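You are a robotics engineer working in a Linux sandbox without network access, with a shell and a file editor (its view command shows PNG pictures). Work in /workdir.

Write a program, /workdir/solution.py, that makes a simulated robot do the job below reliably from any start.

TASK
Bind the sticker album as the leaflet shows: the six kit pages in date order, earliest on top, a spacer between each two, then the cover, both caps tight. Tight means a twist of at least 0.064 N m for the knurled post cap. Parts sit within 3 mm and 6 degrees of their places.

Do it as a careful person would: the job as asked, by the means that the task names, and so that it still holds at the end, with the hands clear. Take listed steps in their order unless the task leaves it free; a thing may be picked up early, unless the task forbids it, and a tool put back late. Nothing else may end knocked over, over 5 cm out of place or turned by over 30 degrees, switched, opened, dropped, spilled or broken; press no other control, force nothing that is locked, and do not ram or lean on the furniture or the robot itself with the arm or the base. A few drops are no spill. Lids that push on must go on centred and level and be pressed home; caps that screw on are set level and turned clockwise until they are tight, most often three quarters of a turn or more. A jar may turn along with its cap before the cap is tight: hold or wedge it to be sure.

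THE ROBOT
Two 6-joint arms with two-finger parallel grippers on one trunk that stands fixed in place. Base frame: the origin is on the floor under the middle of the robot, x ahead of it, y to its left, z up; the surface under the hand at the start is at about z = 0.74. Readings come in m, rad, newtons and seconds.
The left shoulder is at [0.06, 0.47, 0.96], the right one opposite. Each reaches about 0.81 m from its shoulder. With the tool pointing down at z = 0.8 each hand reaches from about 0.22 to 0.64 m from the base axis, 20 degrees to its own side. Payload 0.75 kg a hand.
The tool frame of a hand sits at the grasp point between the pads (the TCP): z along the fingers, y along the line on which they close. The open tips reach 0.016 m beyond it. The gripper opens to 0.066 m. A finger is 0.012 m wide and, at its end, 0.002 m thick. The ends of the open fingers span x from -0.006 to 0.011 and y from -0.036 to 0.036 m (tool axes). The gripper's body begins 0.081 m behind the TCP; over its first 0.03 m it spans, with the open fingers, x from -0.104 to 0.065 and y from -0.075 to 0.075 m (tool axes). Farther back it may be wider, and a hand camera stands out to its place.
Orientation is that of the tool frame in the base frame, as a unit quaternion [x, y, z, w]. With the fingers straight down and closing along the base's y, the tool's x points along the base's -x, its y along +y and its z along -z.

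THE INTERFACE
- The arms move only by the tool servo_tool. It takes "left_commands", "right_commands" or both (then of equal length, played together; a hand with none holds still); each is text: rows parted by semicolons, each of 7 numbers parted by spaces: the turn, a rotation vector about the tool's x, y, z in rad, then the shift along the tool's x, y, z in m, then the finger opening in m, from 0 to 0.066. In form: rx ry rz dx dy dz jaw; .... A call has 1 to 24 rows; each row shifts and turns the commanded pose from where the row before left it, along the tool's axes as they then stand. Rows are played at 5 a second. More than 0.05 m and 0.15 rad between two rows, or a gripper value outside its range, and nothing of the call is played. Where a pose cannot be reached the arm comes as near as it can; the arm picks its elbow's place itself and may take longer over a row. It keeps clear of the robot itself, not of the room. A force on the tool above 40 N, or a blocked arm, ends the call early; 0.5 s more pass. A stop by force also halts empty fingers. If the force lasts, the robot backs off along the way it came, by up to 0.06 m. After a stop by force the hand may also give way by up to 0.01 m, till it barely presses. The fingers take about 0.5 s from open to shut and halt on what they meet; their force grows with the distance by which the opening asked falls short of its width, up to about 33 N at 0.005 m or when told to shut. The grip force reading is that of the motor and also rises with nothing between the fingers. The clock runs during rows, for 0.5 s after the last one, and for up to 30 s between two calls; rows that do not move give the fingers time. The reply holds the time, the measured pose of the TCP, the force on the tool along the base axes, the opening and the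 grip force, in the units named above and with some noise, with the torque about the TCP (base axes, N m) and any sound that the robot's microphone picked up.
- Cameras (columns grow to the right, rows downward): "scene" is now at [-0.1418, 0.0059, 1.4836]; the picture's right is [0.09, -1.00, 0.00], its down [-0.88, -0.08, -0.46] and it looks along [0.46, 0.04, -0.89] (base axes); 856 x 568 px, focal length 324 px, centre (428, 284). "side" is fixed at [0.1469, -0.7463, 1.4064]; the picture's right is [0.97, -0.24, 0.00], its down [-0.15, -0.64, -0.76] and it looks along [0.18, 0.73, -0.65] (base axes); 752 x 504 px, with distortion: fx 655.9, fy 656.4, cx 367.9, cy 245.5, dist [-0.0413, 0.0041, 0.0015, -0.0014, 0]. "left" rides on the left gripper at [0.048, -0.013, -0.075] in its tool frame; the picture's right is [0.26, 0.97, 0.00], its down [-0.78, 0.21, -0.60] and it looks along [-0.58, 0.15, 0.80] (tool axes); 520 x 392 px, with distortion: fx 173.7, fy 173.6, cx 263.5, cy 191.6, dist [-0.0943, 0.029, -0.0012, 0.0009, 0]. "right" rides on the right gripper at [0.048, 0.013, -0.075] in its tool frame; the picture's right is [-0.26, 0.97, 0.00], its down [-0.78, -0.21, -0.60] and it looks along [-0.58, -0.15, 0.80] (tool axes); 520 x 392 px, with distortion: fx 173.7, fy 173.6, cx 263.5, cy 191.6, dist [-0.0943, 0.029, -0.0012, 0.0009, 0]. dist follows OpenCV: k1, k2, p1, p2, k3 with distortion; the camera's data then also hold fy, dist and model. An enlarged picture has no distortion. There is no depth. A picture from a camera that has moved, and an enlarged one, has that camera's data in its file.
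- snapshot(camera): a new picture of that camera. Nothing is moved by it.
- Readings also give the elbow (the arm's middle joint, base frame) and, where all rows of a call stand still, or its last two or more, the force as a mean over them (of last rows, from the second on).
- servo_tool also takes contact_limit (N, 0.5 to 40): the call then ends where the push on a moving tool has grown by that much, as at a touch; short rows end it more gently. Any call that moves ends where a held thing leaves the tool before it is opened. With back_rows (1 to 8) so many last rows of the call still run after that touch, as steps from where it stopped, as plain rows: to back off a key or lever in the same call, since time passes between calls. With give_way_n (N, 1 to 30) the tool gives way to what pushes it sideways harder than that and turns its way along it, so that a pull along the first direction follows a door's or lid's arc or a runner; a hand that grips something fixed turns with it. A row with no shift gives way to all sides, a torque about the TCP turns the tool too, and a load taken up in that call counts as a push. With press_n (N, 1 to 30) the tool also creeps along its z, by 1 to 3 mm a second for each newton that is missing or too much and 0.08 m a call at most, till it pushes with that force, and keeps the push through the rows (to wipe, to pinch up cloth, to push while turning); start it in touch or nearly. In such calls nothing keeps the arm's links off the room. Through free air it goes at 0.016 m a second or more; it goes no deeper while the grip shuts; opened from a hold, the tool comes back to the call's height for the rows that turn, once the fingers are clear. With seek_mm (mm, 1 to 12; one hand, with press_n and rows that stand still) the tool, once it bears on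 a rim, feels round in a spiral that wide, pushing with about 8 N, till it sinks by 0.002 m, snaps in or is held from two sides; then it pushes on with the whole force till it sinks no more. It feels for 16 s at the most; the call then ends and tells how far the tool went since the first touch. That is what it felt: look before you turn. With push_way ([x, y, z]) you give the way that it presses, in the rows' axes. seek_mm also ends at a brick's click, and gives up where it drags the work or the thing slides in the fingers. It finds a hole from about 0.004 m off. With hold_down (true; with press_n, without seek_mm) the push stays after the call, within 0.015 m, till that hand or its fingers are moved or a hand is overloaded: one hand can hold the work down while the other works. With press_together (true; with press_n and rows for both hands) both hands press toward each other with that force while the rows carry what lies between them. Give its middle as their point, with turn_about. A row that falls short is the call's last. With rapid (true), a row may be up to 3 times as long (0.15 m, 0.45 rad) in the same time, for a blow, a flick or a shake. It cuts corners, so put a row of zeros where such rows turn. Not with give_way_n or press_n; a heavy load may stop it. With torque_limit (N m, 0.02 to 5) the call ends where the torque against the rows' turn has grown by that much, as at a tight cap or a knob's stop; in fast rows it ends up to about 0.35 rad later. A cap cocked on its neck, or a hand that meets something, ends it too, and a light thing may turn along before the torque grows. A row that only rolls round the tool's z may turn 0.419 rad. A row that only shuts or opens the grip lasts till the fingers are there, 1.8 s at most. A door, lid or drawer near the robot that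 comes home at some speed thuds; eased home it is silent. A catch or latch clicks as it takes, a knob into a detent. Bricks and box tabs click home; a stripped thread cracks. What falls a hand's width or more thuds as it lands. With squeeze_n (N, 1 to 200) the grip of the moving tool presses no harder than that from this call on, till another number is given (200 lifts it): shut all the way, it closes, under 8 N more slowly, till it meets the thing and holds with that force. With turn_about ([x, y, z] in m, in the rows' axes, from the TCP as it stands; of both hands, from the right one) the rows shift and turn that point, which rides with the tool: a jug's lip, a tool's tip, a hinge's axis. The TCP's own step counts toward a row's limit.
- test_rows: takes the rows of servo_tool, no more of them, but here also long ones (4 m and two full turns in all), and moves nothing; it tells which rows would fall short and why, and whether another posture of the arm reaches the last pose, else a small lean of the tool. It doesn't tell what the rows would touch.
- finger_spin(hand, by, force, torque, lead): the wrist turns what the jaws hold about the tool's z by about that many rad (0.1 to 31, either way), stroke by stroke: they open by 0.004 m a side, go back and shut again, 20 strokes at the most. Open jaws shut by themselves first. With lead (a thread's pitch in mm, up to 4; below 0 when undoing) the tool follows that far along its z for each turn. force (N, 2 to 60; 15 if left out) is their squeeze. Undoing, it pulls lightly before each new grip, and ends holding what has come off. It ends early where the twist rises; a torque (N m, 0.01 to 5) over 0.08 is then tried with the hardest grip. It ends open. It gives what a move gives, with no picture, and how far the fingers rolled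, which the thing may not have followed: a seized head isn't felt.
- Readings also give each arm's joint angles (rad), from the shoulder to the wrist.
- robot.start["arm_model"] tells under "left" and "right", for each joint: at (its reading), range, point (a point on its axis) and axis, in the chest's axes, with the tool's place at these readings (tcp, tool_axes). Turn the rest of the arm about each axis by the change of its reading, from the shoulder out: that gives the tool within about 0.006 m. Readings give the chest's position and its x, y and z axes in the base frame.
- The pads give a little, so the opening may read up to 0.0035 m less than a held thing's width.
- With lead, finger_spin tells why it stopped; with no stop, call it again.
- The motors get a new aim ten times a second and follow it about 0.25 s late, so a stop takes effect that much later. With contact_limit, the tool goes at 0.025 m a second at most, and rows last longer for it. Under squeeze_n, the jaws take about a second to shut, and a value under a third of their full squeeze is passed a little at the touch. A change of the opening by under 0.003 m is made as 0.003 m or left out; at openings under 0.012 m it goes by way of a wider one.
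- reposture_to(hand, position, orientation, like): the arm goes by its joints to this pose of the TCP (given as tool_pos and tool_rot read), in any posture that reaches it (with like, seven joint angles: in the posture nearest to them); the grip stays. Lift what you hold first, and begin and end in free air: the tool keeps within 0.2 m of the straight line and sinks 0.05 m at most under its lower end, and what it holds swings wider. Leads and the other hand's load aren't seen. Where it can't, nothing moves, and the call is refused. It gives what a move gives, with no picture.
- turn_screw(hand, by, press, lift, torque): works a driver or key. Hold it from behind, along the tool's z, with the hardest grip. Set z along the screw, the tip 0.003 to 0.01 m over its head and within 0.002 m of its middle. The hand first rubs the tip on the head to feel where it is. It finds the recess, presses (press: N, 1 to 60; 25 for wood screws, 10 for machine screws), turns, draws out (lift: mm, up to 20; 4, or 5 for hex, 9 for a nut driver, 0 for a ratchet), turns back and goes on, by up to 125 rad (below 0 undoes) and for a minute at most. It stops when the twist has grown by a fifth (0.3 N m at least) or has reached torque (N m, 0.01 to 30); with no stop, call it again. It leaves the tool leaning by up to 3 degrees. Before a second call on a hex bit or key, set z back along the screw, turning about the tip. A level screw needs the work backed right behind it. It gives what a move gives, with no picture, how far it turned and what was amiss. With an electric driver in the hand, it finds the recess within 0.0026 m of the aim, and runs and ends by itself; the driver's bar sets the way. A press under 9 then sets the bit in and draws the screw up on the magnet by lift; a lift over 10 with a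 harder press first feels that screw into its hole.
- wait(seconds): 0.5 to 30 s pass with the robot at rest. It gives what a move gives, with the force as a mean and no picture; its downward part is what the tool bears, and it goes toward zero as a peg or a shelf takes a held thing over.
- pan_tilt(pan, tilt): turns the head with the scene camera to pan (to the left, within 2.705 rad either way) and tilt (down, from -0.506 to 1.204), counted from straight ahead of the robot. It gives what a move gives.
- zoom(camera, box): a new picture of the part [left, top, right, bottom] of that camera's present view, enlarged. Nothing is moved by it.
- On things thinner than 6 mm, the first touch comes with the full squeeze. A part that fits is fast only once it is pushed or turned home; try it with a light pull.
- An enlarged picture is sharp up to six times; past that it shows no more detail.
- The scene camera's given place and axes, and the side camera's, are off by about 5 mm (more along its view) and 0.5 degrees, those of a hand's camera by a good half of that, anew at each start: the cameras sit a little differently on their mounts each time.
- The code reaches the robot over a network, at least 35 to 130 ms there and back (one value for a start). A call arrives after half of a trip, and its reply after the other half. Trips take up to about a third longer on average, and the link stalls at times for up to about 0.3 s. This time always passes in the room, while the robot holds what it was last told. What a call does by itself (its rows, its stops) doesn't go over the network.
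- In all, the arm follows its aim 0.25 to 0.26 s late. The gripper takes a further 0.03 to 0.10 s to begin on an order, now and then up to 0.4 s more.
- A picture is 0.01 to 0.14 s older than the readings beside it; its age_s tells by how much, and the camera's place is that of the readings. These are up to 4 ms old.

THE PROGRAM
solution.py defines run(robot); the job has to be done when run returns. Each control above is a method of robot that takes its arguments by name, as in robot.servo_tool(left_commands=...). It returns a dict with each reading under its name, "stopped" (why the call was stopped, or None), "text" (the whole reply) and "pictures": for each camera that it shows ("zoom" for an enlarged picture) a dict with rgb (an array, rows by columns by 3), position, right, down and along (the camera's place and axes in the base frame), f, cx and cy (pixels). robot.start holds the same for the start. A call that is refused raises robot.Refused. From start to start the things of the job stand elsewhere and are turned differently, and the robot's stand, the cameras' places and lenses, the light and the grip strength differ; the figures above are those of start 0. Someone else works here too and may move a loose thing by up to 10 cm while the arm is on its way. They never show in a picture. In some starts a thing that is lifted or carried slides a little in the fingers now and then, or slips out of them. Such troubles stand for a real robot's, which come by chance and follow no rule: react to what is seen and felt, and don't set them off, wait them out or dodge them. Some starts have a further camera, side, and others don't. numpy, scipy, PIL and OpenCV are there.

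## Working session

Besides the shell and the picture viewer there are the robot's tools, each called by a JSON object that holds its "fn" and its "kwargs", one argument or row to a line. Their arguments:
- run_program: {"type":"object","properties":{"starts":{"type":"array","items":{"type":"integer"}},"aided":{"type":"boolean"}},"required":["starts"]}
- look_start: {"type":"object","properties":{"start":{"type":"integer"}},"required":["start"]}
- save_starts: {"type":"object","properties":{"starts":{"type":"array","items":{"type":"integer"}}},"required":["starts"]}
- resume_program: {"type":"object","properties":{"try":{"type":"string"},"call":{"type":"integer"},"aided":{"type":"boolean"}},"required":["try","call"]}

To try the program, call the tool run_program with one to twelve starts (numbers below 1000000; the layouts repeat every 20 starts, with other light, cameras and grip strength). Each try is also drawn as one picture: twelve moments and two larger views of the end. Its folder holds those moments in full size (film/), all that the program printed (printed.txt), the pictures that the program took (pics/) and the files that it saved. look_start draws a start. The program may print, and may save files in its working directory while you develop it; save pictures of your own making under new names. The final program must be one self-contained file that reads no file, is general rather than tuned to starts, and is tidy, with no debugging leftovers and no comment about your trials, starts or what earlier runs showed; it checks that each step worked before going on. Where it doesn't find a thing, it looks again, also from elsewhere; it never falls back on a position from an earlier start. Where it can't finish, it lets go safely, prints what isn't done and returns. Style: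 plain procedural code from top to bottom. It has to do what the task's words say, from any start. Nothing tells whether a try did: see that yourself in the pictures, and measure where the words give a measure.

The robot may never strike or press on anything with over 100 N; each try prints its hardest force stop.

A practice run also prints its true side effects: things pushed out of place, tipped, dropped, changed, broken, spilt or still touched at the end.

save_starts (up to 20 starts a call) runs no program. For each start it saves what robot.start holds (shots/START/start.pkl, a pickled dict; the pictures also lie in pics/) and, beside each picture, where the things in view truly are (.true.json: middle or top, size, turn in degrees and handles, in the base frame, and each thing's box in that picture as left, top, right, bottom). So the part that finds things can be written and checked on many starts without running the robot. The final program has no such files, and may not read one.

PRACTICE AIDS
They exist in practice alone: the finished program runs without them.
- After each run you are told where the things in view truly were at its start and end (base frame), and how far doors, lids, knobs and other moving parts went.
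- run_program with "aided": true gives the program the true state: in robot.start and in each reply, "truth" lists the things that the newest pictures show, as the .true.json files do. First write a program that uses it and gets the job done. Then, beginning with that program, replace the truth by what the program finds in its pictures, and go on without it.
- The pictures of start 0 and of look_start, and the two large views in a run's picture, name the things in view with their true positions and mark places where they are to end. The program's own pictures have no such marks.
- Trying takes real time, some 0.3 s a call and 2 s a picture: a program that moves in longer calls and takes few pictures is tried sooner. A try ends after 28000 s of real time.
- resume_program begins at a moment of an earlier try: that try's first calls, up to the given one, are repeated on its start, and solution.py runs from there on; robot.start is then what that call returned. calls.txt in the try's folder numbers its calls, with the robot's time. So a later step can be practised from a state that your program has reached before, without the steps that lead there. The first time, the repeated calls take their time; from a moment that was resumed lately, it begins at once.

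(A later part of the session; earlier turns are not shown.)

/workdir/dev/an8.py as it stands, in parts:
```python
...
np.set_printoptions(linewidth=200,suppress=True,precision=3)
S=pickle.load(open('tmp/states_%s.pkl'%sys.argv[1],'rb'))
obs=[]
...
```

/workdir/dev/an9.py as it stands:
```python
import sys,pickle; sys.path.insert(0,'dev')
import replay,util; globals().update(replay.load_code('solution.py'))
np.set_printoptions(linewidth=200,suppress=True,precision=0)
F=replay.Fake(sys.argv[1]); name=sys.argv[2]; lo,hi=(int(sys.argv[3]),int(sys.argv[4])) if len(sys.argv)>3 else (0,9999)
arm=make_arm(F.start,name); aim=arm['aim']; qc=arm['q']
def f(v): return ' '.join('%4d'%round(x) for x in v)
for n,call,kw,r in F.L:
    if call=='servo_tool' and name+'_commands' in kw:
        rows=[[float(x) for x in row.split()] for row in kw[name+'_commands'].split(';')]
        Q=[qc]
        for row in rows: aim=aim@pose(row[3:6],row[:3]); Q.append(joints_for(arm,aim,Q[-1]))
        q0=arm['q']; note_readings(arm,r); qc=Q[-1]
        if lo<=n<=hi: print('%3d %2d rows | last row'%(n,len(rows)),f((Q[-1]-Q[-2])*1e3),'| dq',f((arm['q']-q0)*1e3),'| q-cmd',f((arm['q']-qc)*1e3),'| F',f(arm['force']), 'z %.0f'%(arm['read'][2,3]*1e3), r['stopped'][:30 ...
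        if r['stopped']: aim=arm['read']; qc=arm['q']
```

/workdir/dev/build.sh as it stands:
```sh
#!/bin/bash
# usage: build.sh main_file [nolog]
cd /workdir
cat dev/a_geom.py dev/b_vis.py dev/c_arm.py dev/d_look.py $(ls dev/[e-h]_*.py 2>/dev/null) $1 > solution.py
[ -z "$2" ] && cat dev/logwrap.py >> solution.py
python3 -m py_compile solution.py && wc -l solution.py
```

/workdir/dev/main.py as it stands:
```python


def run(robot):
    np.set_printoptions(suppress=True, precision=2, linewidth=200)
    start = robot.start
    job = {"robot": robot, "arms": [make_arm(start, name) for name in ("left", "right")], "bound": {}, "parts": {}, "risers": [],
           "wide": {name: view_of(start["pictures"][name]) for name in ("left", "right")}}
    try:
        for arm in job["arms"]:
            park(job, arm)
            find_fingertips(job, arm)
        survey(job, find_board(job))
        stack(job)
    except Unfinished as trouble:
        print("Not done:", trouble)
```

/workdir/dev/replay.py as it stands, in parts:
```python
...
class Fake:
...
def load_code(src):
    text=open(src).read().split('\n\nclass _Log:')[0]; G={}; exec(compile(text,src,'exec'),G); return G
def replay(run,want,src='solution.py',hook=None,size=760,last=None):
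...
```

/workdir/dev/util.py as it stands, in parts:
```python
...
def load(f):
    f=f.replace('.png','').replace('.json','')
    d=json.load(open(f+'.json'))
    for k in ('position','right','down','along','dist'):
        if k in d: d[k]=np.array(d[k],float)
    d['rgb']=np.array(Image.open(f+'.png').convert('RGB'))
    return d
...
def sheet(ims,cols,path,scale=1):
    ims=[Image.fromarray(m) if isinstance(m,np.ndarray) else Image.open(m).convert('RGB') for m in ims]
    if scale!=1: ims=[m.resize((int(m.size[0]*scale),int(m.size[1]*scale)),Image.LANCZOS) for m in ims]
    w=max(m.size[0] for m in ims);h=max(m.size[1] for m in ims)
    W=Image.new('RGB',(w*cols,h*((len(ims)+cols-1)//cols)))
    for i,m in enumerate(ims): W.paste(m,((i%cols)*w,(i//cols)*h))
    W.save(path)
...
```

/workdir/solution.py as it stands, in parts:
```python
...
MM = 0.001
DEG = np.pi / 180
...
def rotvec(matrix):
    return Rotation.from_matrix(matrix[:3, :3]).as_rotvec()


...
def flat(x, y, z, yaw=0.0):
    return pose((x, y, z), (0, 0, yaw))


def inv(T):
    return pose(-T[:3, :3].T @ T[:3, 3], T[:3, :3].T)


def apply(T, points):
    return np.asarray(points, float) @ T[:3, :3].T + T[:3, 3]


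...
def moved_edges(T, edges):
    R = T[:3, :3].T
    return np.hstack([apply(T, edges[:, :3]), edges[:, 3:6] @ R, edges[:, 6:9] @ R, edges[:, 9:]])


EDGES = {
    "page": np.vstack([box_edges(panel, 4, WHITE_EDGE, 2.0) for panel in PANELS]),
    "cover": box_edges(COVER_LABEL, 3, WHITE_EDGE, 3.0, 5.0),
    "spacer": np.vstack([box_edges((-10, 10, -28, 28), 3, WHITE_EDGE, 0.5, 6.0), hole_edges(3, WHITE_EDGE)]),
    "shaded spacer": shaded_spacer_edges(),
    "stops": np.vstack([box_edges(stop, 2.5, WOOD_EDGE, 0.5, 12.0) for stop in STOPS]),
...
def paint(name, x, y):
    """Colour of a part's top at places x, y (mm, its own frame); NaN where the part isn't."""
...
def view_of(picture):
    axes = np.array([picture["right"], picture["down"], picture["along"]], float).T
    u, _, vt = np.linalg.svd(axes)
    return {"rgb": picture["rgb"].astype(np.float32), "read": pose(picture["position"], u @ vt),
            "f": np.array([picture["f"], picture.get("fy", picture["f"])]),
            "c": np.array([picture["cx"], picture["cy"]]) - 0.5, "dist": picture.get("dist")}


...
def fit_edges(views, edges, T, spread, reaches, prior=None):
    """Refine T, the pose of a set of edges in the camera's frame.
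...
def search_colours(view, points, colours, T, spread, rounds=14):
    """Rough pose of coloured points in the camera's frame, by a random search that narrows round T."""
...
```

{"fn": "run_program", "kwargs": {
  "starts": [0,1]
}}

```text
start 0: the program crashed; ended at 30 s after 19 calls; force stops 0; side effects: winter page is still touched; picture: runs/010_start0/film.png
truly, at the start (base frame, m): green winter kit page middle [0.441, 0.2, 0.759], turned -90.0 degrees; spacer strip middle [0.29, 0.28, 0.758], turned -90.0 degrees; purple moon kit page middle [0.441, -0.24, 0.759], turned -90.0 degrees; spacer strip middle [0.29, 0.19, 0.758], turned -90.0 degrees; orange pumpkin kit page middle [0.441, 0.024, 0.759], turned -90.0 degrees; spacer strip middle [0.29, 0.1, 0.758], turned -90.0 degrees; brown acorn kit page middle [0.441, 0.288, 0.759], turned -90.0 degrees; spacer strip middle [0.29, -0.23, 0.758], turned -90.0 degrees; blue school kit page middle [0.441, -0.328, 0.759], turned -90.0 degrees; spacer strip middle [0.29, -0.32, 0.758], turned -90.0 degrees; red apple kit page middle [0.441, 0.112, 0.759], turned -90.0 degrees; album front cover middle [0.447, -0.152, 0.757], turned -90.0 degrees; knurled post cap middle [0.285, -0.029, 0.756], turned 90.0 degrees; knurled post cap middle [0.285, -0.099, 0.756], turned 90.0 degrees; album back cover middle [0.44, -0.064, 0.769], turned -90.0 degrees; album board middle [0.39, -0.02, 0.748], turned -90.0 degrees
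truly, at the end (base frame, m): green winter kit page middle [0.442, 0.198, 0.759], turned -90.0 degrees; spacer strip middle [0.29, 0.28, 0.758], turned -90.0 degrees; purple moon kit page middle [0.441, -0.24, 0.759], turned -90.0 degrees; spacer strip middle [0.29, 0.19, 0.758], turned -90.0 degrees; orange pumpkin kit page middle [0.441, 0.024, 0.759], turned -90.0 degrees; spacer strip middle [0.29, 0.1, 0.758], turned -90.0 degrees; brown acorn kit page middle [0.441, 0.288, 0.759], turned -90.0 degrees; spacer strip middle [0.29, -0.23, 0.758], turned -90.0 degrees; blue school kit page middle [0.441, -0.328, 0.759], turned -90.0 degrees; spacer strip middle [0.29, -0.32, 0.758], turned -90.0 degrees; red apple kit page middle [0.441, 0.112, 0.759], turned -90.0 degrees; album front cover middle [0.447, -0.152, 0.757], turned -90.0 degrees; knurled post cap middle [0.285, -0.029, 0.756], turned 90.0 degrees; knurled post cap middle [0.285, -0.099, 0.756], turned 90.0 degrees; album board middle [0.39, -0.02, 0.748], turned -90.0 degrees; album back cover middle [0.44, -0.064, 0.769], turned -90.0 degrees
left tips 18 [ 5.98  2.15 12.32] [0.22 0.04 0.03]
right tips 18 [ 1.08  2.71 16.82] [-0.14 -0.01  0.08]
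cap score 0.60966545
cap score 0.5947956
    cover [ 128.9 -132.     8. ] [-0.   0.  -0.1];    spacer 0 [ -99.9 -299.9    8. ] [-0. -0. -0.];    spacer 1 [-99.9 210.    8. ] [ 0. -0. -0.];    spacer 2 [ -99.9 -209.9    8. ] [-0. -0.  0.];    spacer 3 [-99.8 120.    8. ] [ 0. -0.  0.];    spacer 4 [-99.8 300.    8. ] [ -0.   -0.  179.9];    orange [129.   43.9   8. ] [-0.  0. -0.];    red [129.  131.9   8. ] [-0.  0. -0.];    brown [129.  307.9   8. ] [-0.  0. -0.];    green [129.  219.9   8. ] [-0.  0. -0.];    blue [ 129. -308.    8.] [0. 0. 0.];    purple [ 129. -220.    8.] [0. 0. 0.];    cap 0 [-105.   -9.    0.] [0. 0. 0.];    cap 1 [-105.  -80.    0.] [0. 0. 0.];
PLAN green left cost 9.0 x -100 pitch 39 direct
  look left True [(144, 140), (8, 8), (53, 24)] moved [10.6 -5.2 -3.9 -0.5  0.3  2.1] sd [0.08 0.07 0.06 0.02 0.05 0.02]
  look left False [(169, 136), (2, 1), (39, 15)] moved [ 0.3  0.6  0.3  0.2 -0.2  0.3] sd [0.05 0.04 0.03 0.02 0.03 0.03]
  lying green 1.00 [ 0.5  0.1  0.  -0.  -0.2 -0. ]
  over [ 1.3 -1.3 16.8 -0.1 -0.1  0.5]
  sunk [ 0.1 -2.6  0.8 -0.3  0.1 -0.2] extra 0.0 [ 0.6 -0.1  1.1]
  width 55.4
Traceback (most recent call last):
  File "solution.py", line 1195, in run
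    _run(w)
    ~~~~^^^
  File "solution.py", line 1166, in run
    stack(job)
    ~~~~~^^^^^
  File "solution.py", line 1153, in stack
    bind(job, name, raised(job["back"], level * MM))
    ~~~~^^^^^^^^^^^^^^^^^^^^^^^^^^^^^^^^^^^^^^^^^^^^
  File "solution.py", line 1132, in bind
    if not take(job, arm, name, T, grip):
           ~~~~^^^^^^^^^^^^^^^^^^^^^^^^^
  File "solution.py", line 1046, in take
    arm["held"], arm["grip"] = name, pose(seen[:3, 3] * (1, 0, 1), (0, rotvec(seen @ DOWN)[1], 0)) @ pose(turn=DOWN)
                                                                              ~~~~~^~~~~~
ValueError: matmul: Input operand 1 has a mismatch in its core dimension 0, with gufunc signature (n?,k),(k,m?)->(n?,m?) (size 3 is different from 4)

start 1: the program crashed; ended at 31 s after 19 calls; force stops 0; side effects: winter page is still touched; picture: runs/010_start1/film.png
truly, at the start (base frame, m): green winter kit page middle [0.441, 0.15, 0.759], turned -90.0 degrees; spacer strip middle [0.29, 0.23, 0.758], turned -90.0 degrees; purple moon kit page middle [0.441, -0.29, 0.759], turned -90.0 degrees; spacer strip middle [0.29, 0.14, 0.758], turned -90.0 degrees; orange pumpkin kit page middle [0.441, -0.026, 0.759], turned -90.0 degrees; spacer strip middle [0.29, 0.05, 0.758], turned -90.0 degrees; brown acorn kit page middle [0.441, 0.238, 0.759], turned -90.0 degrees; spacer strip middle [0.29, -0.28, 0.758], turned -90.0 degrees; blue school kit page middle [0.441, -0.378, 0.759], turned -90.0 degrees; spacer strip middle [0.29, -0.37, 0.758], turned -90.0 degrees; red apple kit page middle [0.441, 0.062, 0.759], turned -90.0 degrees; album front cover middle [0.447, -0.202, 0.757], turned -90.0 degrees; knurled post cap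 middle [0.285, -0.079, 0.756], turned 90.0 degrees; knurled post cap middle [0.285, -0.149, 0.756], turned 90.0 degrees; album back cover middle [0.44, -0.114, 0.769], turned -90.0 degrees; album board middle [0.39, -0.07, 0.748], turned -90.0 degrees
truly, at the end (base frame, m): green winter kit page middle [0.441, 0.15, 0.759], turned -90.0 degrees; spacer strip middle [0.29, 0.23, 0.758], turned -90.0 degrees; purple moon kit page middle [0.441, -0.29, 0.759], turned -90.0 degrees; spacer strip middle [0.29, 0.14, 0.758], turned -90.0 degrees; orange pumpkin kit page middle [0.441, -0.026, 0.759], turned -90.0 degrees; spacer strip middle [0.29, 0.05, 0.758], turned -90.0 degrees; brown acorn kit page middle [0.441, 0.238, 0.759], turned -90.0 degrees; spacer strip middle [0.29, -0.28, 0.758], turned -90.0 degrees; blue school kit page middle [0.441, -0.378, 0.759], turned -90.0 degrees; spacer strip middle [0.29, -0.37, 0.758], turned -90.0 degrees; red apple kit page middle [0.441, 0.062, 0.759], turned -90.0 degrees; album front cover middle [0.447, -0.202, 0.757], turned -90.0 degrees; knurled post cap middle [0.285, -0.079, 0.756], turned 90.0 degrees; knurled post cap middle [0.285, -0.149, 0.756], turned 90.0 degrees; album board middle [0.39, -0.07, 0.748], turned -90.0 degrees; album back cover middle [0.44, -0.114, 0.769], turned -90.0 degrees
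left tips 18 [ 6.3  -1.53 15.58] [ 0.13  0.03 -0.08]
right tips 18 [ 4.56  0.12 15.31] [-0.06  0.02 -0.2 ]
cap score 0.54646844
cap score 0.51301116
    cover [ 129.1 -132.     8. ] [-0.  -0.  -0.1];    spacer 0 [ -99.9 -209.9    8. ] [-0.  -0.  -0.1];    spacer 1 [ -99.8 -299.9    8. ] [-0.  -0.  -0.1];    spacer 2 [-99.9 210.    8. ] [ -0.   -0.  179.9];    spacer 3 [-99.8 120.    8. ] [ 0.  -0.   0.1];    spacer 4 [-99.9 299.9   8. ] [ 0.  -0.   0.1];    red [129. 132.   8.] [-0.  0.  0.];    orange [129.1  44.1   8. ] [-0.  0.  0.];    brown [129.1 307.9   8. ] [-0.  0. -0.];    blue [ 129.1 -308.1    8. ] [ 0. -0. -0.];    green [129.1 219.9   8. ] [-0. -0.  0.];    purple [ 129.1 -220.     8. ] [ 0. -0.  0.];    cap 0 [-105.  -80.    0.] [0. 0. 0.];    cap 1 [-105.  -10.    0.] [0. 0. 0.];
PLAN green left cost 9.0 x -55 pitch 0 (array([-0.06,  0.05]), 0)
  look left True [(181, 176), (11, 10), (74, 28)] moved [-2.5 -3.5 -0.3 -1.8 -0.2 -0. ] sd [0.12 0.07 0.06 0.03 0.07 0.01]
  look left False [(125, 101), (0, 0), (48, 18)] moved [ 0.8 -1.3  0.2 -0.1  0.   0. ] sd [0.03 0.04 0.04 0.03 0.07 0.02]
  lying green 0.93 [ 0.  -0.1  0.2 -0.  -0.5 -0.1]
  over [ 0.2 -1.8 11.9  0.2  0.3  0.1]
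  sunk [-1.4 -0.6  0.4  0.   0.1  0.1] extra 0.0 [ 0.4 -1.1  0.5]
  width 55.4
Traceback (most recent call last):
  File "solution.py", line 1195, in run
    _run(w)
    ~~~~^^^
  File "solution.py", line 1166, in run
    stack(job)
    ~~~~~^^^^^
  File "solution.py", line 1153, in stack
    bind(job, name, raised(job["back"], level * MM))
    ~~~~^^^^^^^^^^^^^^^^^^^^^^^^^^^^^^^^^^^^^^^^^^^^
  File "solution.py", line 1132, in bind
    if not take(job, arm, name, T, grip):
           ~~~~^^^^^^^^^^^^^^^^^^^^^^^^^
  File "solution.py", line 1046, in take
    arm["held"], arm["grip"] = name, pose(seen[:3, 3] * (1, 0, 1), (0, rotvec(seen @ DOWN)[1], 0)) @ pose(turn=DOWN)
                                                                              ~~~~~^~~~~~
ValueError: matmul: Input operand 1 has a mismatch in its core dimension 0, with gufunc signature (n?,k),(k,m?)->(n?,m?) (size 3 is different from 4)
```

```bash
cd /workdir && sed -i 's|rotvec(seen @ DOWN)\[1\]|rotvec(seen[:3, :3] @ DOWN)[1]|' dev/g_stack.py && cat > dev/logwrap.py <<'EOF'


class _Log:
    def __init__(s, robot):
        s.r = robot; s.start = robot.start; s.Refused = robot.Refused; s.log = []; s.n = 0; s.t = 0
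    def __getattr__(s, name):
        f = getattr(s.r, name)
        def g(**kw):
            s.n += 1
            r = f(**kw)
            s.t = r.get('time', s.t)
            s.log.append((s.n, name, kw, {k: v for k, v in r.items() if k != 'pictures'}))
            return r
        return g
    def save(s):
        import pickle
        pickle.dump(({k: v for k, v in s.start.items() if k != 'pictures'}, s.log), open('log.pkl', 'wb'))


_run, _print = run, print


def run(robot):
    global print
    import traceback
    w = _Log(robot)
    out = open('debug.txt', 'w')
    def print(*a, **k):
        if a and not str(a[0]).startswith('    '):
            out.write('%4d ' % w.n)
        _print(*a, **k, file=out)
        if a and str(a[0]).startswith(('Not', 'Done', 'left', 'right', '!')) and 'tips' not in a:
            _print(w.n, *a, **k)
    try:
        _run(w)
    except Exception:
        _print(traceback.format_exc()[-700:])
    finally:
        out.close()
        w.save()
EOF
dev/build.sh dev/main.py; python3 dev/replay.py 010_start1 - | tail -3
```

```text
1208 solution.py
  over [ 0.2 -1.8 11.9  0.2  0.3  0.1]
  sunk [-1.4 -0.6  0.4  0.   0.1  0.1] extra 0.0 [ 0.4 -1.1  0.5]
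  width 55.4
```

{"fn": "run_program", "kwargs": {
  "starts": [0,1]
}}

```text
start 0: the program ran to its end; ended at 46 s after 36 calls; force stops 0; side effects: winter page is still touched; winter page does not stay where it was left; picture: runs/011_start0/film.png
truly, at the start (base frame, m): green winter kit page middle [0.441, 0.2, 0.759], turned -90.0 degrees; spacer strip middle [0.29, 0.28, 0.758], turned -90.0 degrees; purple moon kit page middle [0.441, -0.24, 0.759], turned -90.0 degrees; spacer strip middle [0.29, 0.19, 0.758], turned -90.0 degrees; orange pumpkin kit page middle [0.441, 0.024, 0.759], turned -90.0 degrees; spacer strip middle [0.29, 0.1, 0.758], turned -90.0 degrees; brown acorn kit page middle [0.441, 0.288, 0.759], turned -90.0 degrees; spacer strip middle [0.29, -0.23, 0.758], turned -90.0 degrees; blue school kit page middle [0.441, -0.328, 0.759], turned -90.0 degrees; spacer strip middle [0.29, -0.32, 0.758], turned -90.0 degrees; red apple kit page middle [0.441, 0.112, 0.759], turned -90.0 degrees; album front cover middle [0.447, -0.152, 0.757], turned -90.0 degrees; knurled post cap middle [0.285, -0.029, 0.756], turned 90.0 degrees; knurled post cap middle [0.285, -0.099, 0.756], turned 90.0 degrees; album back cover middle [0.44, -0.064, 0.769], turned -90.0 degrees; album board middle [0.39, -0.02, 0.748], turned -90.0 degrees
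truly, at the end (base frame, m): green winter kit page middle [0.438, -0.064, 0.802], turned -90.0 degrees; spacer strip middle [0.29, 0.28, 0.758], turned -90.0 degrees; purple moon kit page middle [0.441, -0.24, 0.759], turned -90.0 degrees; spacer strip middle [0.29, 0.19, 0.758], turned -90.0 degrees; orange pumpkin kit page middle [0.441, 0.024, 0.759], turned -90.0 degrees; spacer strip middle [0.29, 0.1, 0.758], turned -90.0 degrees; brown acorn kit page middle [0.441, 0.288, 0.759], turned -90.0 degrees; spacer strip middle [0.29, -0.23, 0.758], turned -90.0 degrees; blue school kit page middle [0.441, -0.328, 0.759], turned -90.0 degrees; spacer strip middle [0.29, -0.32, 0.758], turned -90.0 degrees; red apple kit page middle [0.441, 0.112, 0.759], turned -90.0 degrees; album front cover middle [0.447, -0.152, 0.757], turned -90.0 degrees; knurled post cap middle [0.285, -0.029, 0.756], turned 90.0 degrees; knurled post cap middle [0.285, -0.099, 0.756], turned 90.0 degrees; album back cover middle [0.44, -0.064, 0.769], turned -90.0 degrees; album board middle [0.39, -0.02, 0.748], turned -90.0 degrees
36 Not done: threading failed

start 1: the program ran to its end; ended at 359 s after 193 calls; force stops 2, the hardest at 42 N; side effects: none; picture: runs/011_start1/film.png
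truly, at the start (base frame, m): green winter kit page middle [0.441, 0.15, 0.759], turned -90.0 degrees; spacer strip middle [0.29, 0.23, 0.758], turned -90.0 degrees; purple moon kit page middle [0.441, -0.29, 0.759], turned -90.0 degrees; spacer strip middle [0.29, 0.14, 0.758], turned -90.0 degrees; orange pumpkin kit page middle [0.441, -0.026, 0.759], turned -90.0 degrees; spacer strip middle [0.29, 0.05, 0.758], turned -90.0 degrees; brown acorn kit page middle [0.441, 0.238, 0.759], turned -90.0 degrees; spacer strip middle [0.29, -0.28, 0.758], turned -90.0 degrees; blue school kit page middle [0.441, -0.378, 0.759], turned -90.0 degrees; spacer strip middle [0.29, -0.37, 0.758], turned -90.0 degrees; red apple kit page middle [0.441, 0.062, 0.759], turned -90.0 degrees; album front cover middle [0.447, -0.202, 0.757], turned -90.0 degrees; knurled post cap middle [0.285, -0.079, 0.756], turned 90.0 degrees; knurled post cap middle [0.285, -0.149, 0.756], turned 90.0 degrees; album back cover middle [0.44, -0.114, 0.769], turned -90.0 degrees; album board middle [0.39, -0.07, 0.748], turned -90.0 degrees
truly, at the end (base frame, m): green winter kit page middle [0.446, -0.141, 0.754], turned -90.0 degrees; spacer strip middle [0.292, 0.201, 0.758], turned -89.0 degrees; purple moon kit page middle [0.463, -0.332, 0.759], turned -62.0 degrees; spacer strip middle [0.293, 0.111, 0.758], turned -89.0 degrees; orange pumpkin kit page middle [0.446, -0.054, 0.759], turned -89.0 degrees; spacer strip middle [0.294, 0.021, 0.758], turned -89.0 degrees; brown acorn kit page middle [0.443, 0.21, 0.759], turned -89.0 degrees; spacer strip middle [0.311, -0.333, 0.755], turned -96.0 degrees; blue school kit page middle [0.456, -0.427, 0.758], turned -64.0 degrees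; spacer strip middle [0.299, -0.399, 0.758], turned -89.0 degrees; red apple kit page middle [0.445, 0.034, 0.759], turned -89.0 degrees; album front cover middle [0.454, -0.229, 0.757], turned -89.0 degrees; knurled post cap middle [0.291, -0.108, 0.756], turned 91.0 degrees; knurled post cap middle [0.291, -0.178, 0.756], turned 91.0 degrees; album back cover middle [0.446, -0.142, 0.769], turned -90.0 degrees
100 right arm stopped: stopped in row 1 (right hand): the force on the tool passed its limit at 42 N (the readings are from after the stop); the commanded pose is now the measured one
101 right arm stopped: stopped in row 7 (right hand): the force on the tool passed its limit at 40 N (the readings are from after the stop); the commanded pose is now the measured one
193 Not done: the spacer could not be put on the posts
```

```bash
cd /workdir && tail -14 runs/011_start0/debug.txt | cut -c1-170; echo; sed -n 6,75p runs/011_start1/debug.txt | grep -v "look.*False" | cut -c1-150; python3 dev/an9.py 011_start1 right 92 104
```

```text
  32   grip -8 0.27 [ 2.7 -2.1 13.1 -0.5 -7.5 -1.3]
  32   grip 16 0.00 [ -4.2  -2.4 -26.3  -3.6  14.9  -0.8]
  32   grip -16 0.00 [-12.9   0.9  45.4   0.1 -29.6   0.5]
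  32   grip 28 0.00 [-10.8  -2.3 -49.2  -0.   27.9  -1.9]
  32   grip -28 0.00 [-12.1   1.4  46.7   0.2 -27.4   0.6]
  35   look left False [(130, 124), (3, 3), (38, 5)] moved [ 0.3 -0.1 -0.   0.  -0.   0. ] sd [0.07 0.1  0.05 0.02 0.05 0.03]
  36   grip 0 0.47 [-2.7 -0.5  0.2 -0.1  0.3 -0.3]
  36   grip 8 0.43 [ -3.4  -0.6 -15.5  -0.1  10.1  -0.5]
  36   grip -8 0.27 [ 3.4 -2.  13.6 -0.4 -8.  -1.2]
  36   grip 16 0.00 [ -4.5   0.1 -36.2   0.   22.2   0. ]
  36   grip -16 0.31 [  0.3  -0.2  29.9  -0.  -18.7   0.1]
  36   grip 28 0.00 [-10.9  -1.9 -49.2  -0.1  27.9  -1.7]
  36   grip -28 0.53 [-11.7   0.9  46.2   0.3 -27.    0.3]
  36 Not done: threading failed

  12 PLAN green left cost 9.0 x -55 pitch 0 (array([-0.06,  0.05]), 0)
  15   look left True [(182, 177), (11, 10), (74, 26)] moved [-2.5 -4.  -0.2 -1.8 -0.2 -0. ] sd [0.12 0.06 0.06 0.03 0.07 0.01]
  17   lying green 0.91 [ 0.1 -0.   0.1 -0.1 -0.4 -0.1]
  17   over [-0.7 -0.5 11.2  0.1  0.5  0.1]
  19   sunk [-0.  -0.7 -0.5 -0.1 -0.2 -0.3] extra 1.4 [-0.8  0.4  2.1]
  20   width 55.4
  22   grip 0 1.00 [ 0.5 -0.   1.1  0.1 -0.3 -0. ]
  27   sunk [ 6.3 -4.4 -0.4 -1.3 -0.7  0.4] extra 12.4 [-1.1  5.1 12.8]
  29 PLAN green right cost 0.2 x -55 pitch 3 direct
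  32   look right True [(441, 241), (40, 24), (356, 169)] moved [-2.8 -0.9 -1.2 -0.4 -2.1 -3.2] sd [0.04 0.06 0.05 0.01 0.02 0.01]
  34   lying green 1.00 [-2.3  2.9  0.3  0.1 -0.2  2.4]
  34   over [ 0.2  0.7 11.2 -0.1  0.2 -2.4]
  36   lying green 1.00 [ 0.1  0.2  0.7 -0.  -0.5  0. ]
  36   over [-0.7 -0.3  8.8 -0.4 -0.1 -0.1]
  40   sunk [-1.3  0.4  1.4  0.1  0.1 -0.2] extra 4.2 [-3.8 -2.3 19.5]
  41   width 55.4
  43   grip 0 0.97 [ 1.2 -0.   1.3 -0.3 -0.4  0.1]
  48   grip 0 1.00 [-0.2  0.1  6.2  0.1 -6.4  0. ]
  49   lined False [-0.1  0.1 -0.6  0.3  0.1 -0.1]
  50   lined True [-0.2 -0.4 -1.1  0.2  0.  -0.1]
  51   entered [-0.6 -0.9 -2.4 -0.3  0.2  0. ] [-2.9 -3.5  1.3]
  52   grip 0 1.00 [ 0.  -0.  -0.1 -0.   0.1 -0. ]
  53   lowered [ 0.2  0.4 -0.5 -0.2  0.3 -0.1] [0.6 0.9 0.6]
  56   lying green 1.00 [-0.7 -0.2  0.1 -0.  -0.  -0.2]
  56 PLAN spacer 0 right cost 0.0 x 0 pitch 9 direct
  62   lying spacer 0 0.98 [ 0.7  0.2  0.9 -0.1  0.7  0.1]
  62   over [26.9 34.4 14.7  2.5 -0.5 25.3]
  65   lying spacer 0 1.00 [-0.2  0.  -0.4 -0.1  0.6  0.1]
  65   over [23.8 28.4 12.8  3.   0.2 22.8]
  68   lying spacer 0 0.98 [-0.3  0.1 -0.1 -0.1  0.5 -0. ]
  68   over [23.3 21.5 11.3  3.4  0.4 20.5]
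  71   lying spacer 0 1.00 [ 0.1 -0.1 -0.  -0.2  0.5  0.1]
  71   over [24.2 16.4 12.5  4.2  0.5 17.3]
  75   sunk [31.7  5.8  1.   5.8 -1.5 10.3] extra 20.8 [ 1.  -0.1  1.4]
  76   width 0.0
  82 cap score 0.5650558
  82 cap score 0.5576208
  82     cover [ 128.9 -131.9    8. ] [-0.   0.   0.1];  82     spacer 0 [ -99.9 -209.8    8. ] [-0. -0.  0.];  82     spacer 1 [ -99.8 -299.8    8. ]
  82 PLAN spacer 0 right cost 0.0 x 0 pitch 9 direct
  88   lying spacer 0 0.85 [ 0.3 -0.2  1.  -0.4  0.7  0.1]
  88   over [-23.2 -53.5  38.8   5.3  -1.7   7. ]
  91   lying spacer 0 0.93 [ 0.1 -0.3  0.3 -1.8 -4.5 -0.2]
  91   over [-56.3 -17.7  27.1   5.   -0.5   1.8]
  94   lying spacer 0 0.88 [ 0.   0.6 -0.8  1.8 -0.5  0.2]
  94   over [-55.6  31.5  18.    2.6  -4.2  -0.4]
  97   lying spacer 0 0.98 [-0.   0.3  0.4  0.6  5.3 -0.1]
  97   over [-12.4  55.4   9.2  -2.7  -6.8   0.7]
  98   sunk [15.3 38.3 -0.6 -6.9  1.4  2.8] extra 0.0 [-5.3 -0.6 11.6]
  99   width 0.0
 100 right arm stopped: stopped in row 1 (right hand): the force on the tool passed its limit at 42 N (the readings are from after the stop); the comm
 101 right arm stopped: stopped in row 7 (right hand): the force on the tool passed its limit at 40 N (the readings are from after the stop); the comm
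 106 cap score 0.5204461
 92  6 rows | last row    3   14    6    7  -18    6 | dq  185   92  -88 -106  -67  306 | q-cmd  295 -291  164  108 -135 -1142 | F    1    1    1 z 792 
 95  6 rows | last row    3   14    6    7  -18   -8 | dq  -37  170 -256  -54  183    0 | q-cmd  445 -205   16   32  -48 -926 | F    1    0    2 z 785 
 98 15 rows | last row  -16    2    2    8    2  -21 | dq -112  136 -169   33  196 -167 | q-cmd  526  -93 -188  -62  123 -810 | F   -5   -1   12 z 772 
 99  2 rows | last row    0    0    0    0    0    0 | dq  -11   17   -9  -11    4   17 | q-cmd  516  -75 -197  -73  127 -793 | F    1    2    3 z 768 
100  2 rows | last row    0    0    0    0    0    0 | dq  -20  -14    6  -13   21   -4 | q-cmd  496  -89 -191  -86  148 -797 | F    0    0    0 z 773 stopped in row 1 (right hand):
101 13 rows | last row    0  -32   -8   -1   40    1 | dq -124    8  -18    5   68  401 | q-cmd  275  -37   76   38 -168 -570 | F    1   -3    5 z 776 stopped in row 7 (right hand):
102 24 rows | last row  -31  -31   16    0    3   79 | dq -734 -379  122   43  348 1909 | q-cmd    1   31  -10    9   -2  -27 | F    3   -1    0 z 895 
103 12 rows | last row  -31  -19   -5  -10    6   80 | dq -385 -311   83  -66   46  943 | q-cmd   -6   33   -4   19  -14  -34 | F    3   -3    0 z 957 
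```

```bash
cd /workdir && sed -n 6,28p runs/011_start0/debug.txt | cut -c1-150; python3 dev/an9.py 011_start1 left 20 30;  python3 dev/an9.py 011_start1 right 35 44; ls runs/011_start0/pics | grep png | tr '\n' ' '; cat > dev/pic.py <<'EOF'
"""pic.py RUN calls(comma) [scale]: the pictures taken at these calls"""
import sys; sys.path.insert(0,'/workdir/dev'); import replay,util
F=replay.Fake(sys.argv[1]); cs=[int(x) for x in sys.argv[2].split(',')]
fs=[F.files[min(k for k in F.files if k>=c)] for c in cs]; print([f.split('/')[-1] for f in fs])
util.sheet(fs,min(len(fs),3),'tmp/a.png',float(sys.argv[3]) if len(sys.argv)>3 else 1)
EOF
python3 dev/pic.py 011_start0 21,23,25,26,35,36
```

```text
  12 PLAN green left cost 9.0 x -100 pitch 39 direct
  15   look left True [(145, 140), (8, 8), (53, 24)] moved [10.8 -5.1 -3.8 -0.5  0.3  2.1] sd [0.08 0.07 0.06 0.02 0.05 0.02]
  17   look left False [(169, 136), (2, 1), (39, 15)] moved [ 0.2  0.5  0.3  0.2 -0.2  0.2] sd [0.05 0.04 0.03 0.02 0.03 0.03]
  17   lying green 1.00 [ 0.4  0.1  0.  -0.  -0.2 -0. ]
  17   over [ 1.1 -1.5 17.1  0.   0.   0.5]
  18   sunk [-1.4  0.5 -0.4 -0.1 -0.  -0.3] extra 0.0 [0.8 0.  1.1]
  19   width 55.4
  21   grip 0 0.95 [ 1.3 -0.6  0.3 -0.2 -0.2 -0.4]
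  23   look left False [(122, 119), (4, 4), (42, 10)] moved [-0.2 -0.   0.4  0.  -0.1 -0.1] sd [0.07 0.09 0.05 0.02 0.05 0.03]
  25   look left False [(128, 119), (3, 3), (37, 4)] moved [ 0.2 -0.2  0.1  0.   0.   0. ] sd [0.07 0.1  0.05 0.02 0.05 0.04]
  26   grip 0 0.95 [ 0.3  0.1  0.   0.  -0.   0. ]
  27   lined False [ 0.4 -1.1  1.6 -0.1  0.3 -0. ]
  28   lined False [ 0.4 -0.8  1.2  0.1  0.   0.1]
  29   lined False [-0.2  0.5 -0.8 -0.   0.   0.1]
  30   look left False [(134, 118), (3, 3), (34, 3)] moved [ 0.1 -0.  -0.1  0.   0.   0. ] sd [0.07 0.1  0.05 0.02 0.05 0.04]
  30   lined True [-0.5 -0.3 -0.3  0.  -0.   0.1]
  31   entered [ 0.2 -0.8 -0.1 -0.3 -0.1 -0.1] [-0.2  1.9  1.2]
  32   grip 0 0.50 [-5.1 -0.5  0.4 -0.1  0.8 -0.5]
  32   grip 8 0.40 [ -1.7  -0.8 -15.9  -0.1  10.   -0.5]
  32   grip -8 0.27 [ 2.7 -2.1 13.1 -0.5 -7.5 -1.3]
  32   grip 16 0.00 [ -4.2  -2.4 -26.3  -3.6  14.9  -0.8]
  32   grip -16 0.00 [-12.9   0.9  45.4   0.1 -29.6   0.5]
  32   grip 28 0.00 [-10.8  -2.3 -49.2  -0.   27.9  -1.9]
 20  2 rows | last row    0    0    0    0    0    0 | dq   -1    0    1    2   -2   -4 | q-cmd    7    3   -1   26    7  -10 | F   -2    0    6 z 768 
 21  3 rows | last row    0   -9   -6    0   11    0 | dq    2  -29   -4   -7   28    3 | q-cmd    7   42    9   17   -3    0 | F    1    0   -3 z 784 
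 23 11 rows | last row   50   31  -57    3   27   50 | dq  459    7 -170    9  176  467 | q-cmd  -12    1   -2    8   12  -19 | F    1    8    0 z 827 
 25  8 rows | last row    2   13    3    0  -16    2 | dq    9   71   52    1 -146   25 | q-cmd   -4  -17  -11   14   12    2 | F    0    2   10 z 774 
 26  2 rows | last row    4   17   -4    0   -7   -6 | dq    0    9    0   -1  -19   -1 | q-cmd   -3  -24   -9   13   10   10 | F    2    3   13 z 769 
 27  2 rows | last row    4   16   -4    1   -2   -5 | dq    1   12  -10    0   -3   -9 | q-cmd   -3  -18  -14   13   14    1 | F   -1    5   13 z 765 
 28  2 rows | last row    0    0    0    0    0    0 | dq    1    0    0    1   -2   -4 | q-cmd   -2  -18  -14   14   12   -3 | F   -1   -2    1 z 765 
 29  6 rows | last row    0  -17  -12    0   28    0 | dq    1  -90  -38    1  133   -6 | q-cmd    4   44    1   15    5   -5 | F   -1   -1   -2 z 824 
 30 16 rows | last row -169   -3  -28    0   27 -169 | dq -1274 -1263 1133  -14  120 -1269 | q-cmd    2   20   24   19   -6  -10 | F    0    1   -2 z 995 
 35  5 rows | last row    3   10    6    6  -14    7 | dq    2    2    5   -4   -5  -33 | q-cmd    0    5  -30    3   22  -12 | F    1    2    0 z 775 
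 37  3 rows | last row   -2    5    2    1   -9   -5 | dq    0   14    6    5  -25    1 | q-cmd    4    1  -30    6   25   -3 | F   -1    0   14 z 767 
 38  1 rows | last row   -2    3    0   -4   -3   -3 | dq    0    0    0    0    0    0 | q-cmd    5   -1  -30    9   28    0 | F   -1   -1   16 z 767 
 39  1 rows | last row   -2    3    0   -4   -3    0 | dq    0    0    0    0    0    2 | q-cmd    7   -4  -30   13   31    1 | F   -4   -2   17 z 767 
 40  1 rows | last row    0    3    0   -2   -3    0 | dq    0   -1    2    1   -3   -1 | q-cmd    6   -8  -29   17   32    0 | F   -4   -2   20 z 767 
 41  2 rows | last row    0    0    0    0    0    0 | dq   -2   -2    5   -6  -10   -2 | q-cmd    5  -10  -24   10   21   -2 | F   -4   -4   15 z 767 
 42  3 rows | last row    0  -10   -6    1   12   -1 | dq   -3  -25   -1   -2   30   -2 | q-cmd    1   48  -16    8    6   -3 | F    0    0   -3 z 779 
 44  9 rows | last row  -52   36  -68    3   31  -47 | dq -393   49 -285   33  227 -362 | q-cmd    4   16  -23   13   16   -3 | F   -5   -4   -1 z 830 
000_left.png 000_right.png 000_scene.png 000_side.png 004_zoom.png 009_zoom.png 011_scene.png 012_zoom.png 013_zoom.png 017_left.png 020_left.png 024_zoom.png 027_left.png 029_left.png 030_zoom.png 035_left.png 037_zoom.png 041_left.png 042_zoom.png ['024_zoom.png', '027_left.png', '029_left.png', '030_zoom.png', '041_left.png', '042_zoom.png']
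```

View /workdir/tmp/a.png

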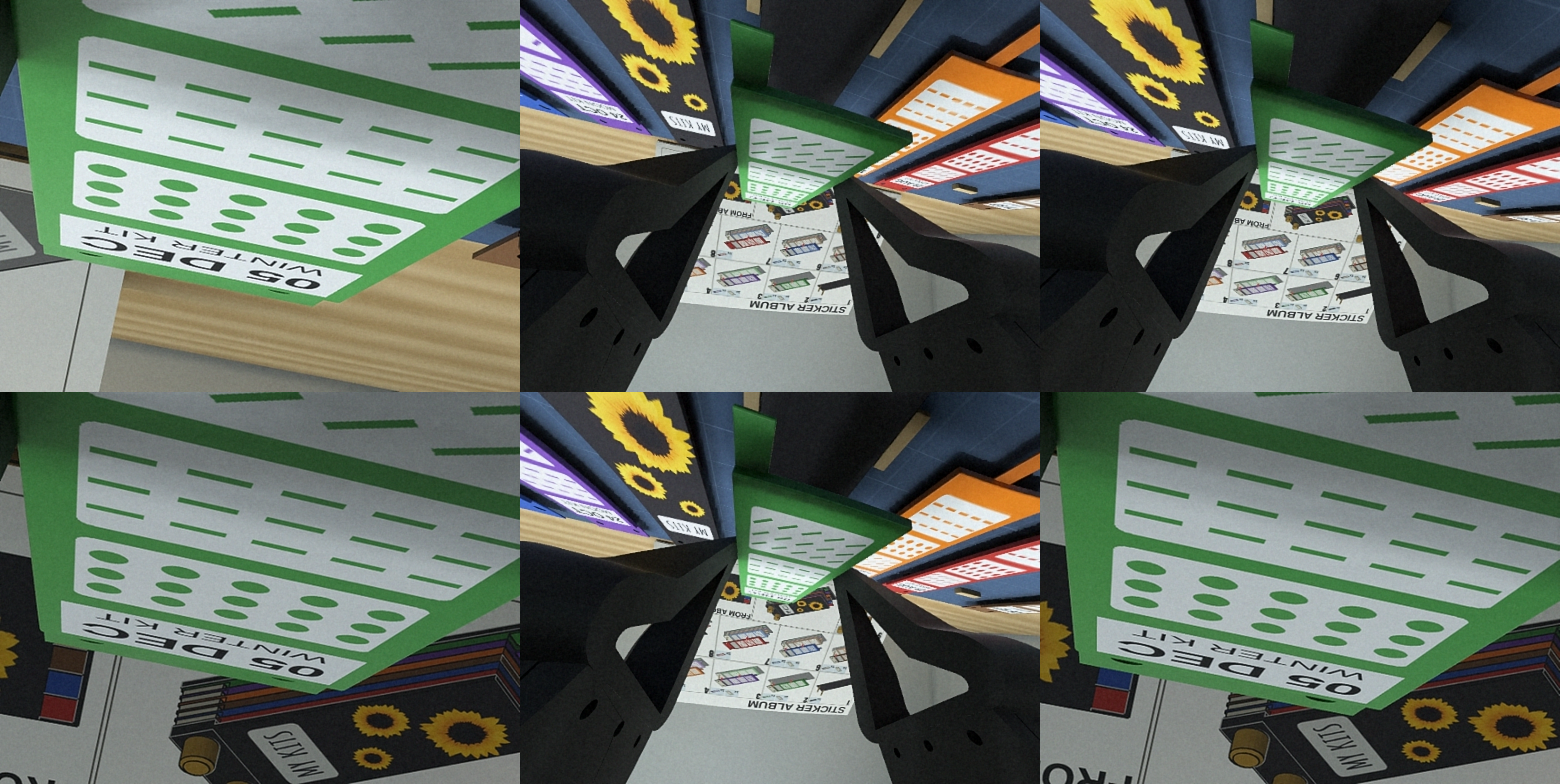

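```bash
cd /workdir && cat > dev/an6.py <<'EOF'
import sys; sys.path.insert(0,'/workdir/dev')
import replay, numpy as np, pickle, copy
states=[]
def hook(G):
    look=G['look']
    def lk(job,arm):
        before=copy.deepcopy({k:v for k,v in job.items() if k not in('robot','views','wide')})
        v,c=look(job,arm); states.append((v,before,arm['name'],c)); return v,c
    G['look']=lk
import io,contextlib
with contextlib.redirect_stdout(io.StringIO()): replay.replay(sys.argv[1],[],hook=hook,src='runs/%s/solution.py'%sys.argv[1])
pickle.dump(states,open('tmp/states_%s.pkl'%sys.argv[1],'wb'))
EOF
python3 dev/an6.py 011_start0; cat > dev/an10.py <<'EOF'
import sys,pickle,time; sys.path.insert(0,'dev')
import replay,util; G=replay.load_code('solution.py'); globals().update(G)
np.set_printoptions(linewidth=200,suppress=True,precision=1)
S=pickle.load(open('tmp/states_011_start0.pkl','rb'))
v,job,name,c=[s for s in S if s[0]['num']==35][0]; arm=job['arms'][0]
tips=inv(arm['mount'])@arm['tips']; H=tips@arm['grip']; gx=inv(arm['grip'])[0,3]
ims=[]
for ns in ([24],[27],[29],[30],[35],[37],[41],[42],[41,42]):
    vs=[view_of(util.load(glob)) for n in ns for glob in __import__('glob').glob('runs/011_start0/pics/%03d_*.png'%n)]
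    t=time.time()
    r=np.random.default_rng(0); P=r.uniform((-167,-28,4),(11,28,4),(1200,3)); C=paint('green',P[:,0],P[:,1]); m=~np.isnan(C[:,0])
    piv=flat(gx,0,0)
    T,sc=search_colours(vs[0],apply(inv(piv),P[m]*MM),C[m],H@piv,np.array([.005,.0003,.002,2*DEG,6*DEG,.5*DEG]))
    T0=T
    T,_,sh,ft=fit_edges(vs,moved_edges(inv(piv),EDGES['page']),T,[.005,.0003,.002,2*DEG,6*DEG,.5*DEG],(.002,.001,.0007),H@piv)
    d=inv(H@piv)@T; d0=inv(H@piv)@T0; print(ns,'%.2f'%sc,d0[:3,3]*1e3,ft.sum(),sh.sum(),d[:3,3]*1e3,rotvec(d)/DEG,'%.2f'%(time.time()-t))
EOF
python3 dev/an10.py
```

```text
[24] 0.68 [-0.7 -0.   0.2] 39 41 [-0.3  0.   0. ] [-0.  0. -0.] 0.74
[27] 0.63 [ 0.9  0.  -0.3] 35 50 [-0.1  0.1  0.1] [ 0.1 -0.   0.1] 0.71
[29] 0.64 [ 0.9  0.1 -0.3] 38 50 [-0.   0.   0.1] [ 0.1 -0.1  0.1] 0.69
[30] 0.68 [-0.4 -0.   0. ] 39 41 [ 0.  0. -0.] [ 0. -0.  0.] 0.66
[35] 0.66 [ 1.1  0.1 -0.3] 41 54 [0.1 0.  0.2] [ 0.2 -2.3  0.1] 0.70
[37] 0.68 [-0.4  0.   0.3] 39 41 [0.1 0.  0.1] [ 0.  -2.2 -0. ] 0.68
[41] 0.66 [ 0.8  0.1 -0.1] 41 54 [0.1 0.  0.2] [ 0.2 -2.3  0.1] 0.69
[42] 0.71 [-0.3  0.   0.2] 39 41 [0.1 0.  0.1] [ 0.  -2.2 -0. ] 0.67
[41, 42] 0.66 [ 0.8  0.1 -0.1] 54 54 [0.  0.  0.2] [ 0.  -2.2 -0. ] 0.71
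```

```bash
cd /workdir && python3 dev/pic.py 011_start1 24,32,34; grep -n "look" runs/011_start1/debug.txt | sed -n 1,5p | cut -c1-150; python3 - <<'EOF'
import pickle
s,L=pickle.load(open('/workdir/runs/011_start1/log.pkl','rb'))
for e in L:
    if e[0] in (23,25,26,27): print(e[3]['text'][:520].replace('\n',' | '))
EOF
```

```text
['028_left.png', '039_right.png', '041_right.png']
7:  15   look left True [(182, 177), (11, 10), (74, 26)] moved [-2.5 -4.  -0.2 -1.8 -0.2 -0. ] sd [0.12 0.06 0.06 0.03 0.07 0.01]
8:  17   look left False [(124, 100), (0, 0), (48, 15)] moved [ 0.8 -0.6  0.6 -0.1 -0.1 -0. ] sd [0.03 0.04 0.04 0.03 0.08 0.02]
14:  24   look left False [(279, 200), (40, 8), (270, 102)] moved [ 0.3 -0.8 -0.8  0.   0.3 -0. ] sd [0.05 0.07 0.06 0.02 0.02 0.01]
17:  32   look right True [(441, 241), (40, 24), (356, 169)] moved [-2.8 -0.9 -1.2 -0.4 -2.1 -3.2] sd [0.04 0.06 0.05 0.01 0.02 0.01]
18:  34   look right False [(281, 101), (40, 22), (270, 71)] moved [-0.   1.5  0.1 -0.1 -0.1  0.1] sd [0.05 0.06 0.06 0.02 0.02 0.02]
time: 35.3 | left_tool_pos: [0.2904, -0.0146, 0.8269] | left_tool_rot: [0.002, 1.0, 0.018, 0.004] | left_contact_force: [1.1, 8.1, 0.0] | left_torque: [-0.05, -0.07, -0.17] | left_gripper_width: 0.0554 | left_grip_force: 11.9 | left_joint angles: [1.134, 0.81, 0.0, 1.091, -0.023, 1.269, 1.138] | left_elbow: [0.169, 0.236, 1.1241] | right_tool_pos: [0.2732, -0.4995, 0.9843] | right_tool_rot: [0.0, 1.0, -0.002, 0.002] | right_contact_force: [-1.2, -0.5, 0.0] | right_torque: [0.04, 0.07, 0.04] | right_gripper_width: 0.045 | right_grip_force: 0.1
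time: 37.7 | left_tool_pos: [0.2864, -0.0181, 0.7742] | left_tool_rot: [-0.005, 1.0, 0.007, 0.008] | left_contact_force: [0.4, 2.4, 10.2] | left_torque: [0.2, 0.05, 0.15] | left_gripper_width: 0.0554 | left_grip_force: 12.9 | left_joint angles: [1.143, 0.881, 0.0, 1.141, -0.021, 1.126, 1.162] | left_elbow: [0.172, 0.225, 1.1049] | right_tool_pos: [0.2733, -0.4996, 0.9841] | right_tool_rot: [0.001, 1.0, -0.002, 0.002] | right_contact_force: [-1.2, 0.5, 0.6] | right_torque: [0.0, 0.05, -0.03] | right_gripper_width: 0.045 | right_grip_force: 0.1
time: 38.6 | left_tool_pos: [0.2871, -0.0198, 0.7691] | left_tool_rot: [-0.004, 1.0, 0.003, 0.01] | left_contact_force: [1.6, 2.8, 13.3] | left_torque: [0.2, 0.03, 0.29] | left_gripper_width: 0.0557 | left_grip_force: 12.7 | left_joint angles: [1.145, 0.892, 0.0, 1.141, -0.021, 1.107, 1.162] | left_elbow: [0.172, 0.224, 1.1021] | right_tool_pos: [0.2734, -0.4996, 0.9841] | right_tool_rot: [0.001, 1.0, -0.002, 0.002] | right_contact_force: [-1.5, 0.5, 0.7] | right_torque: [0.0, 0.06, 0.02] | right_gripper_width: 0.045 | right_grip_force: 0.1 | r
time: 39.6 | left_tool_pos: [0.2874, -0.0212, 0.765] | left_tool_rot: [0.001, 1.0, 0.003, 0.01] | left_contact_force: [-1.1, 5.1, 12.8] | left_torque: [0.34, 0.07, -0.04] | left_gripper_width: 0.0557 | left_grip_force: 12.4 | left_joint angles: [1.145, 0.902, 0.0, 1.134, -0.023, 1.101, 1.152] | left_elbow: [0.1731, 0.2218, 1.099] | right_tool_pos: [0.2734, -0.4996, 0.9841] | right_tool_rot: [0.001, 1.0, -0.002, 0.002] | right_contact_force: [-0.6, 0.5, -0.1] | right_torque: [0.01, 0.07, 0.02] | right_gripper_width: 0.045 | right_grip_force: 0
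```

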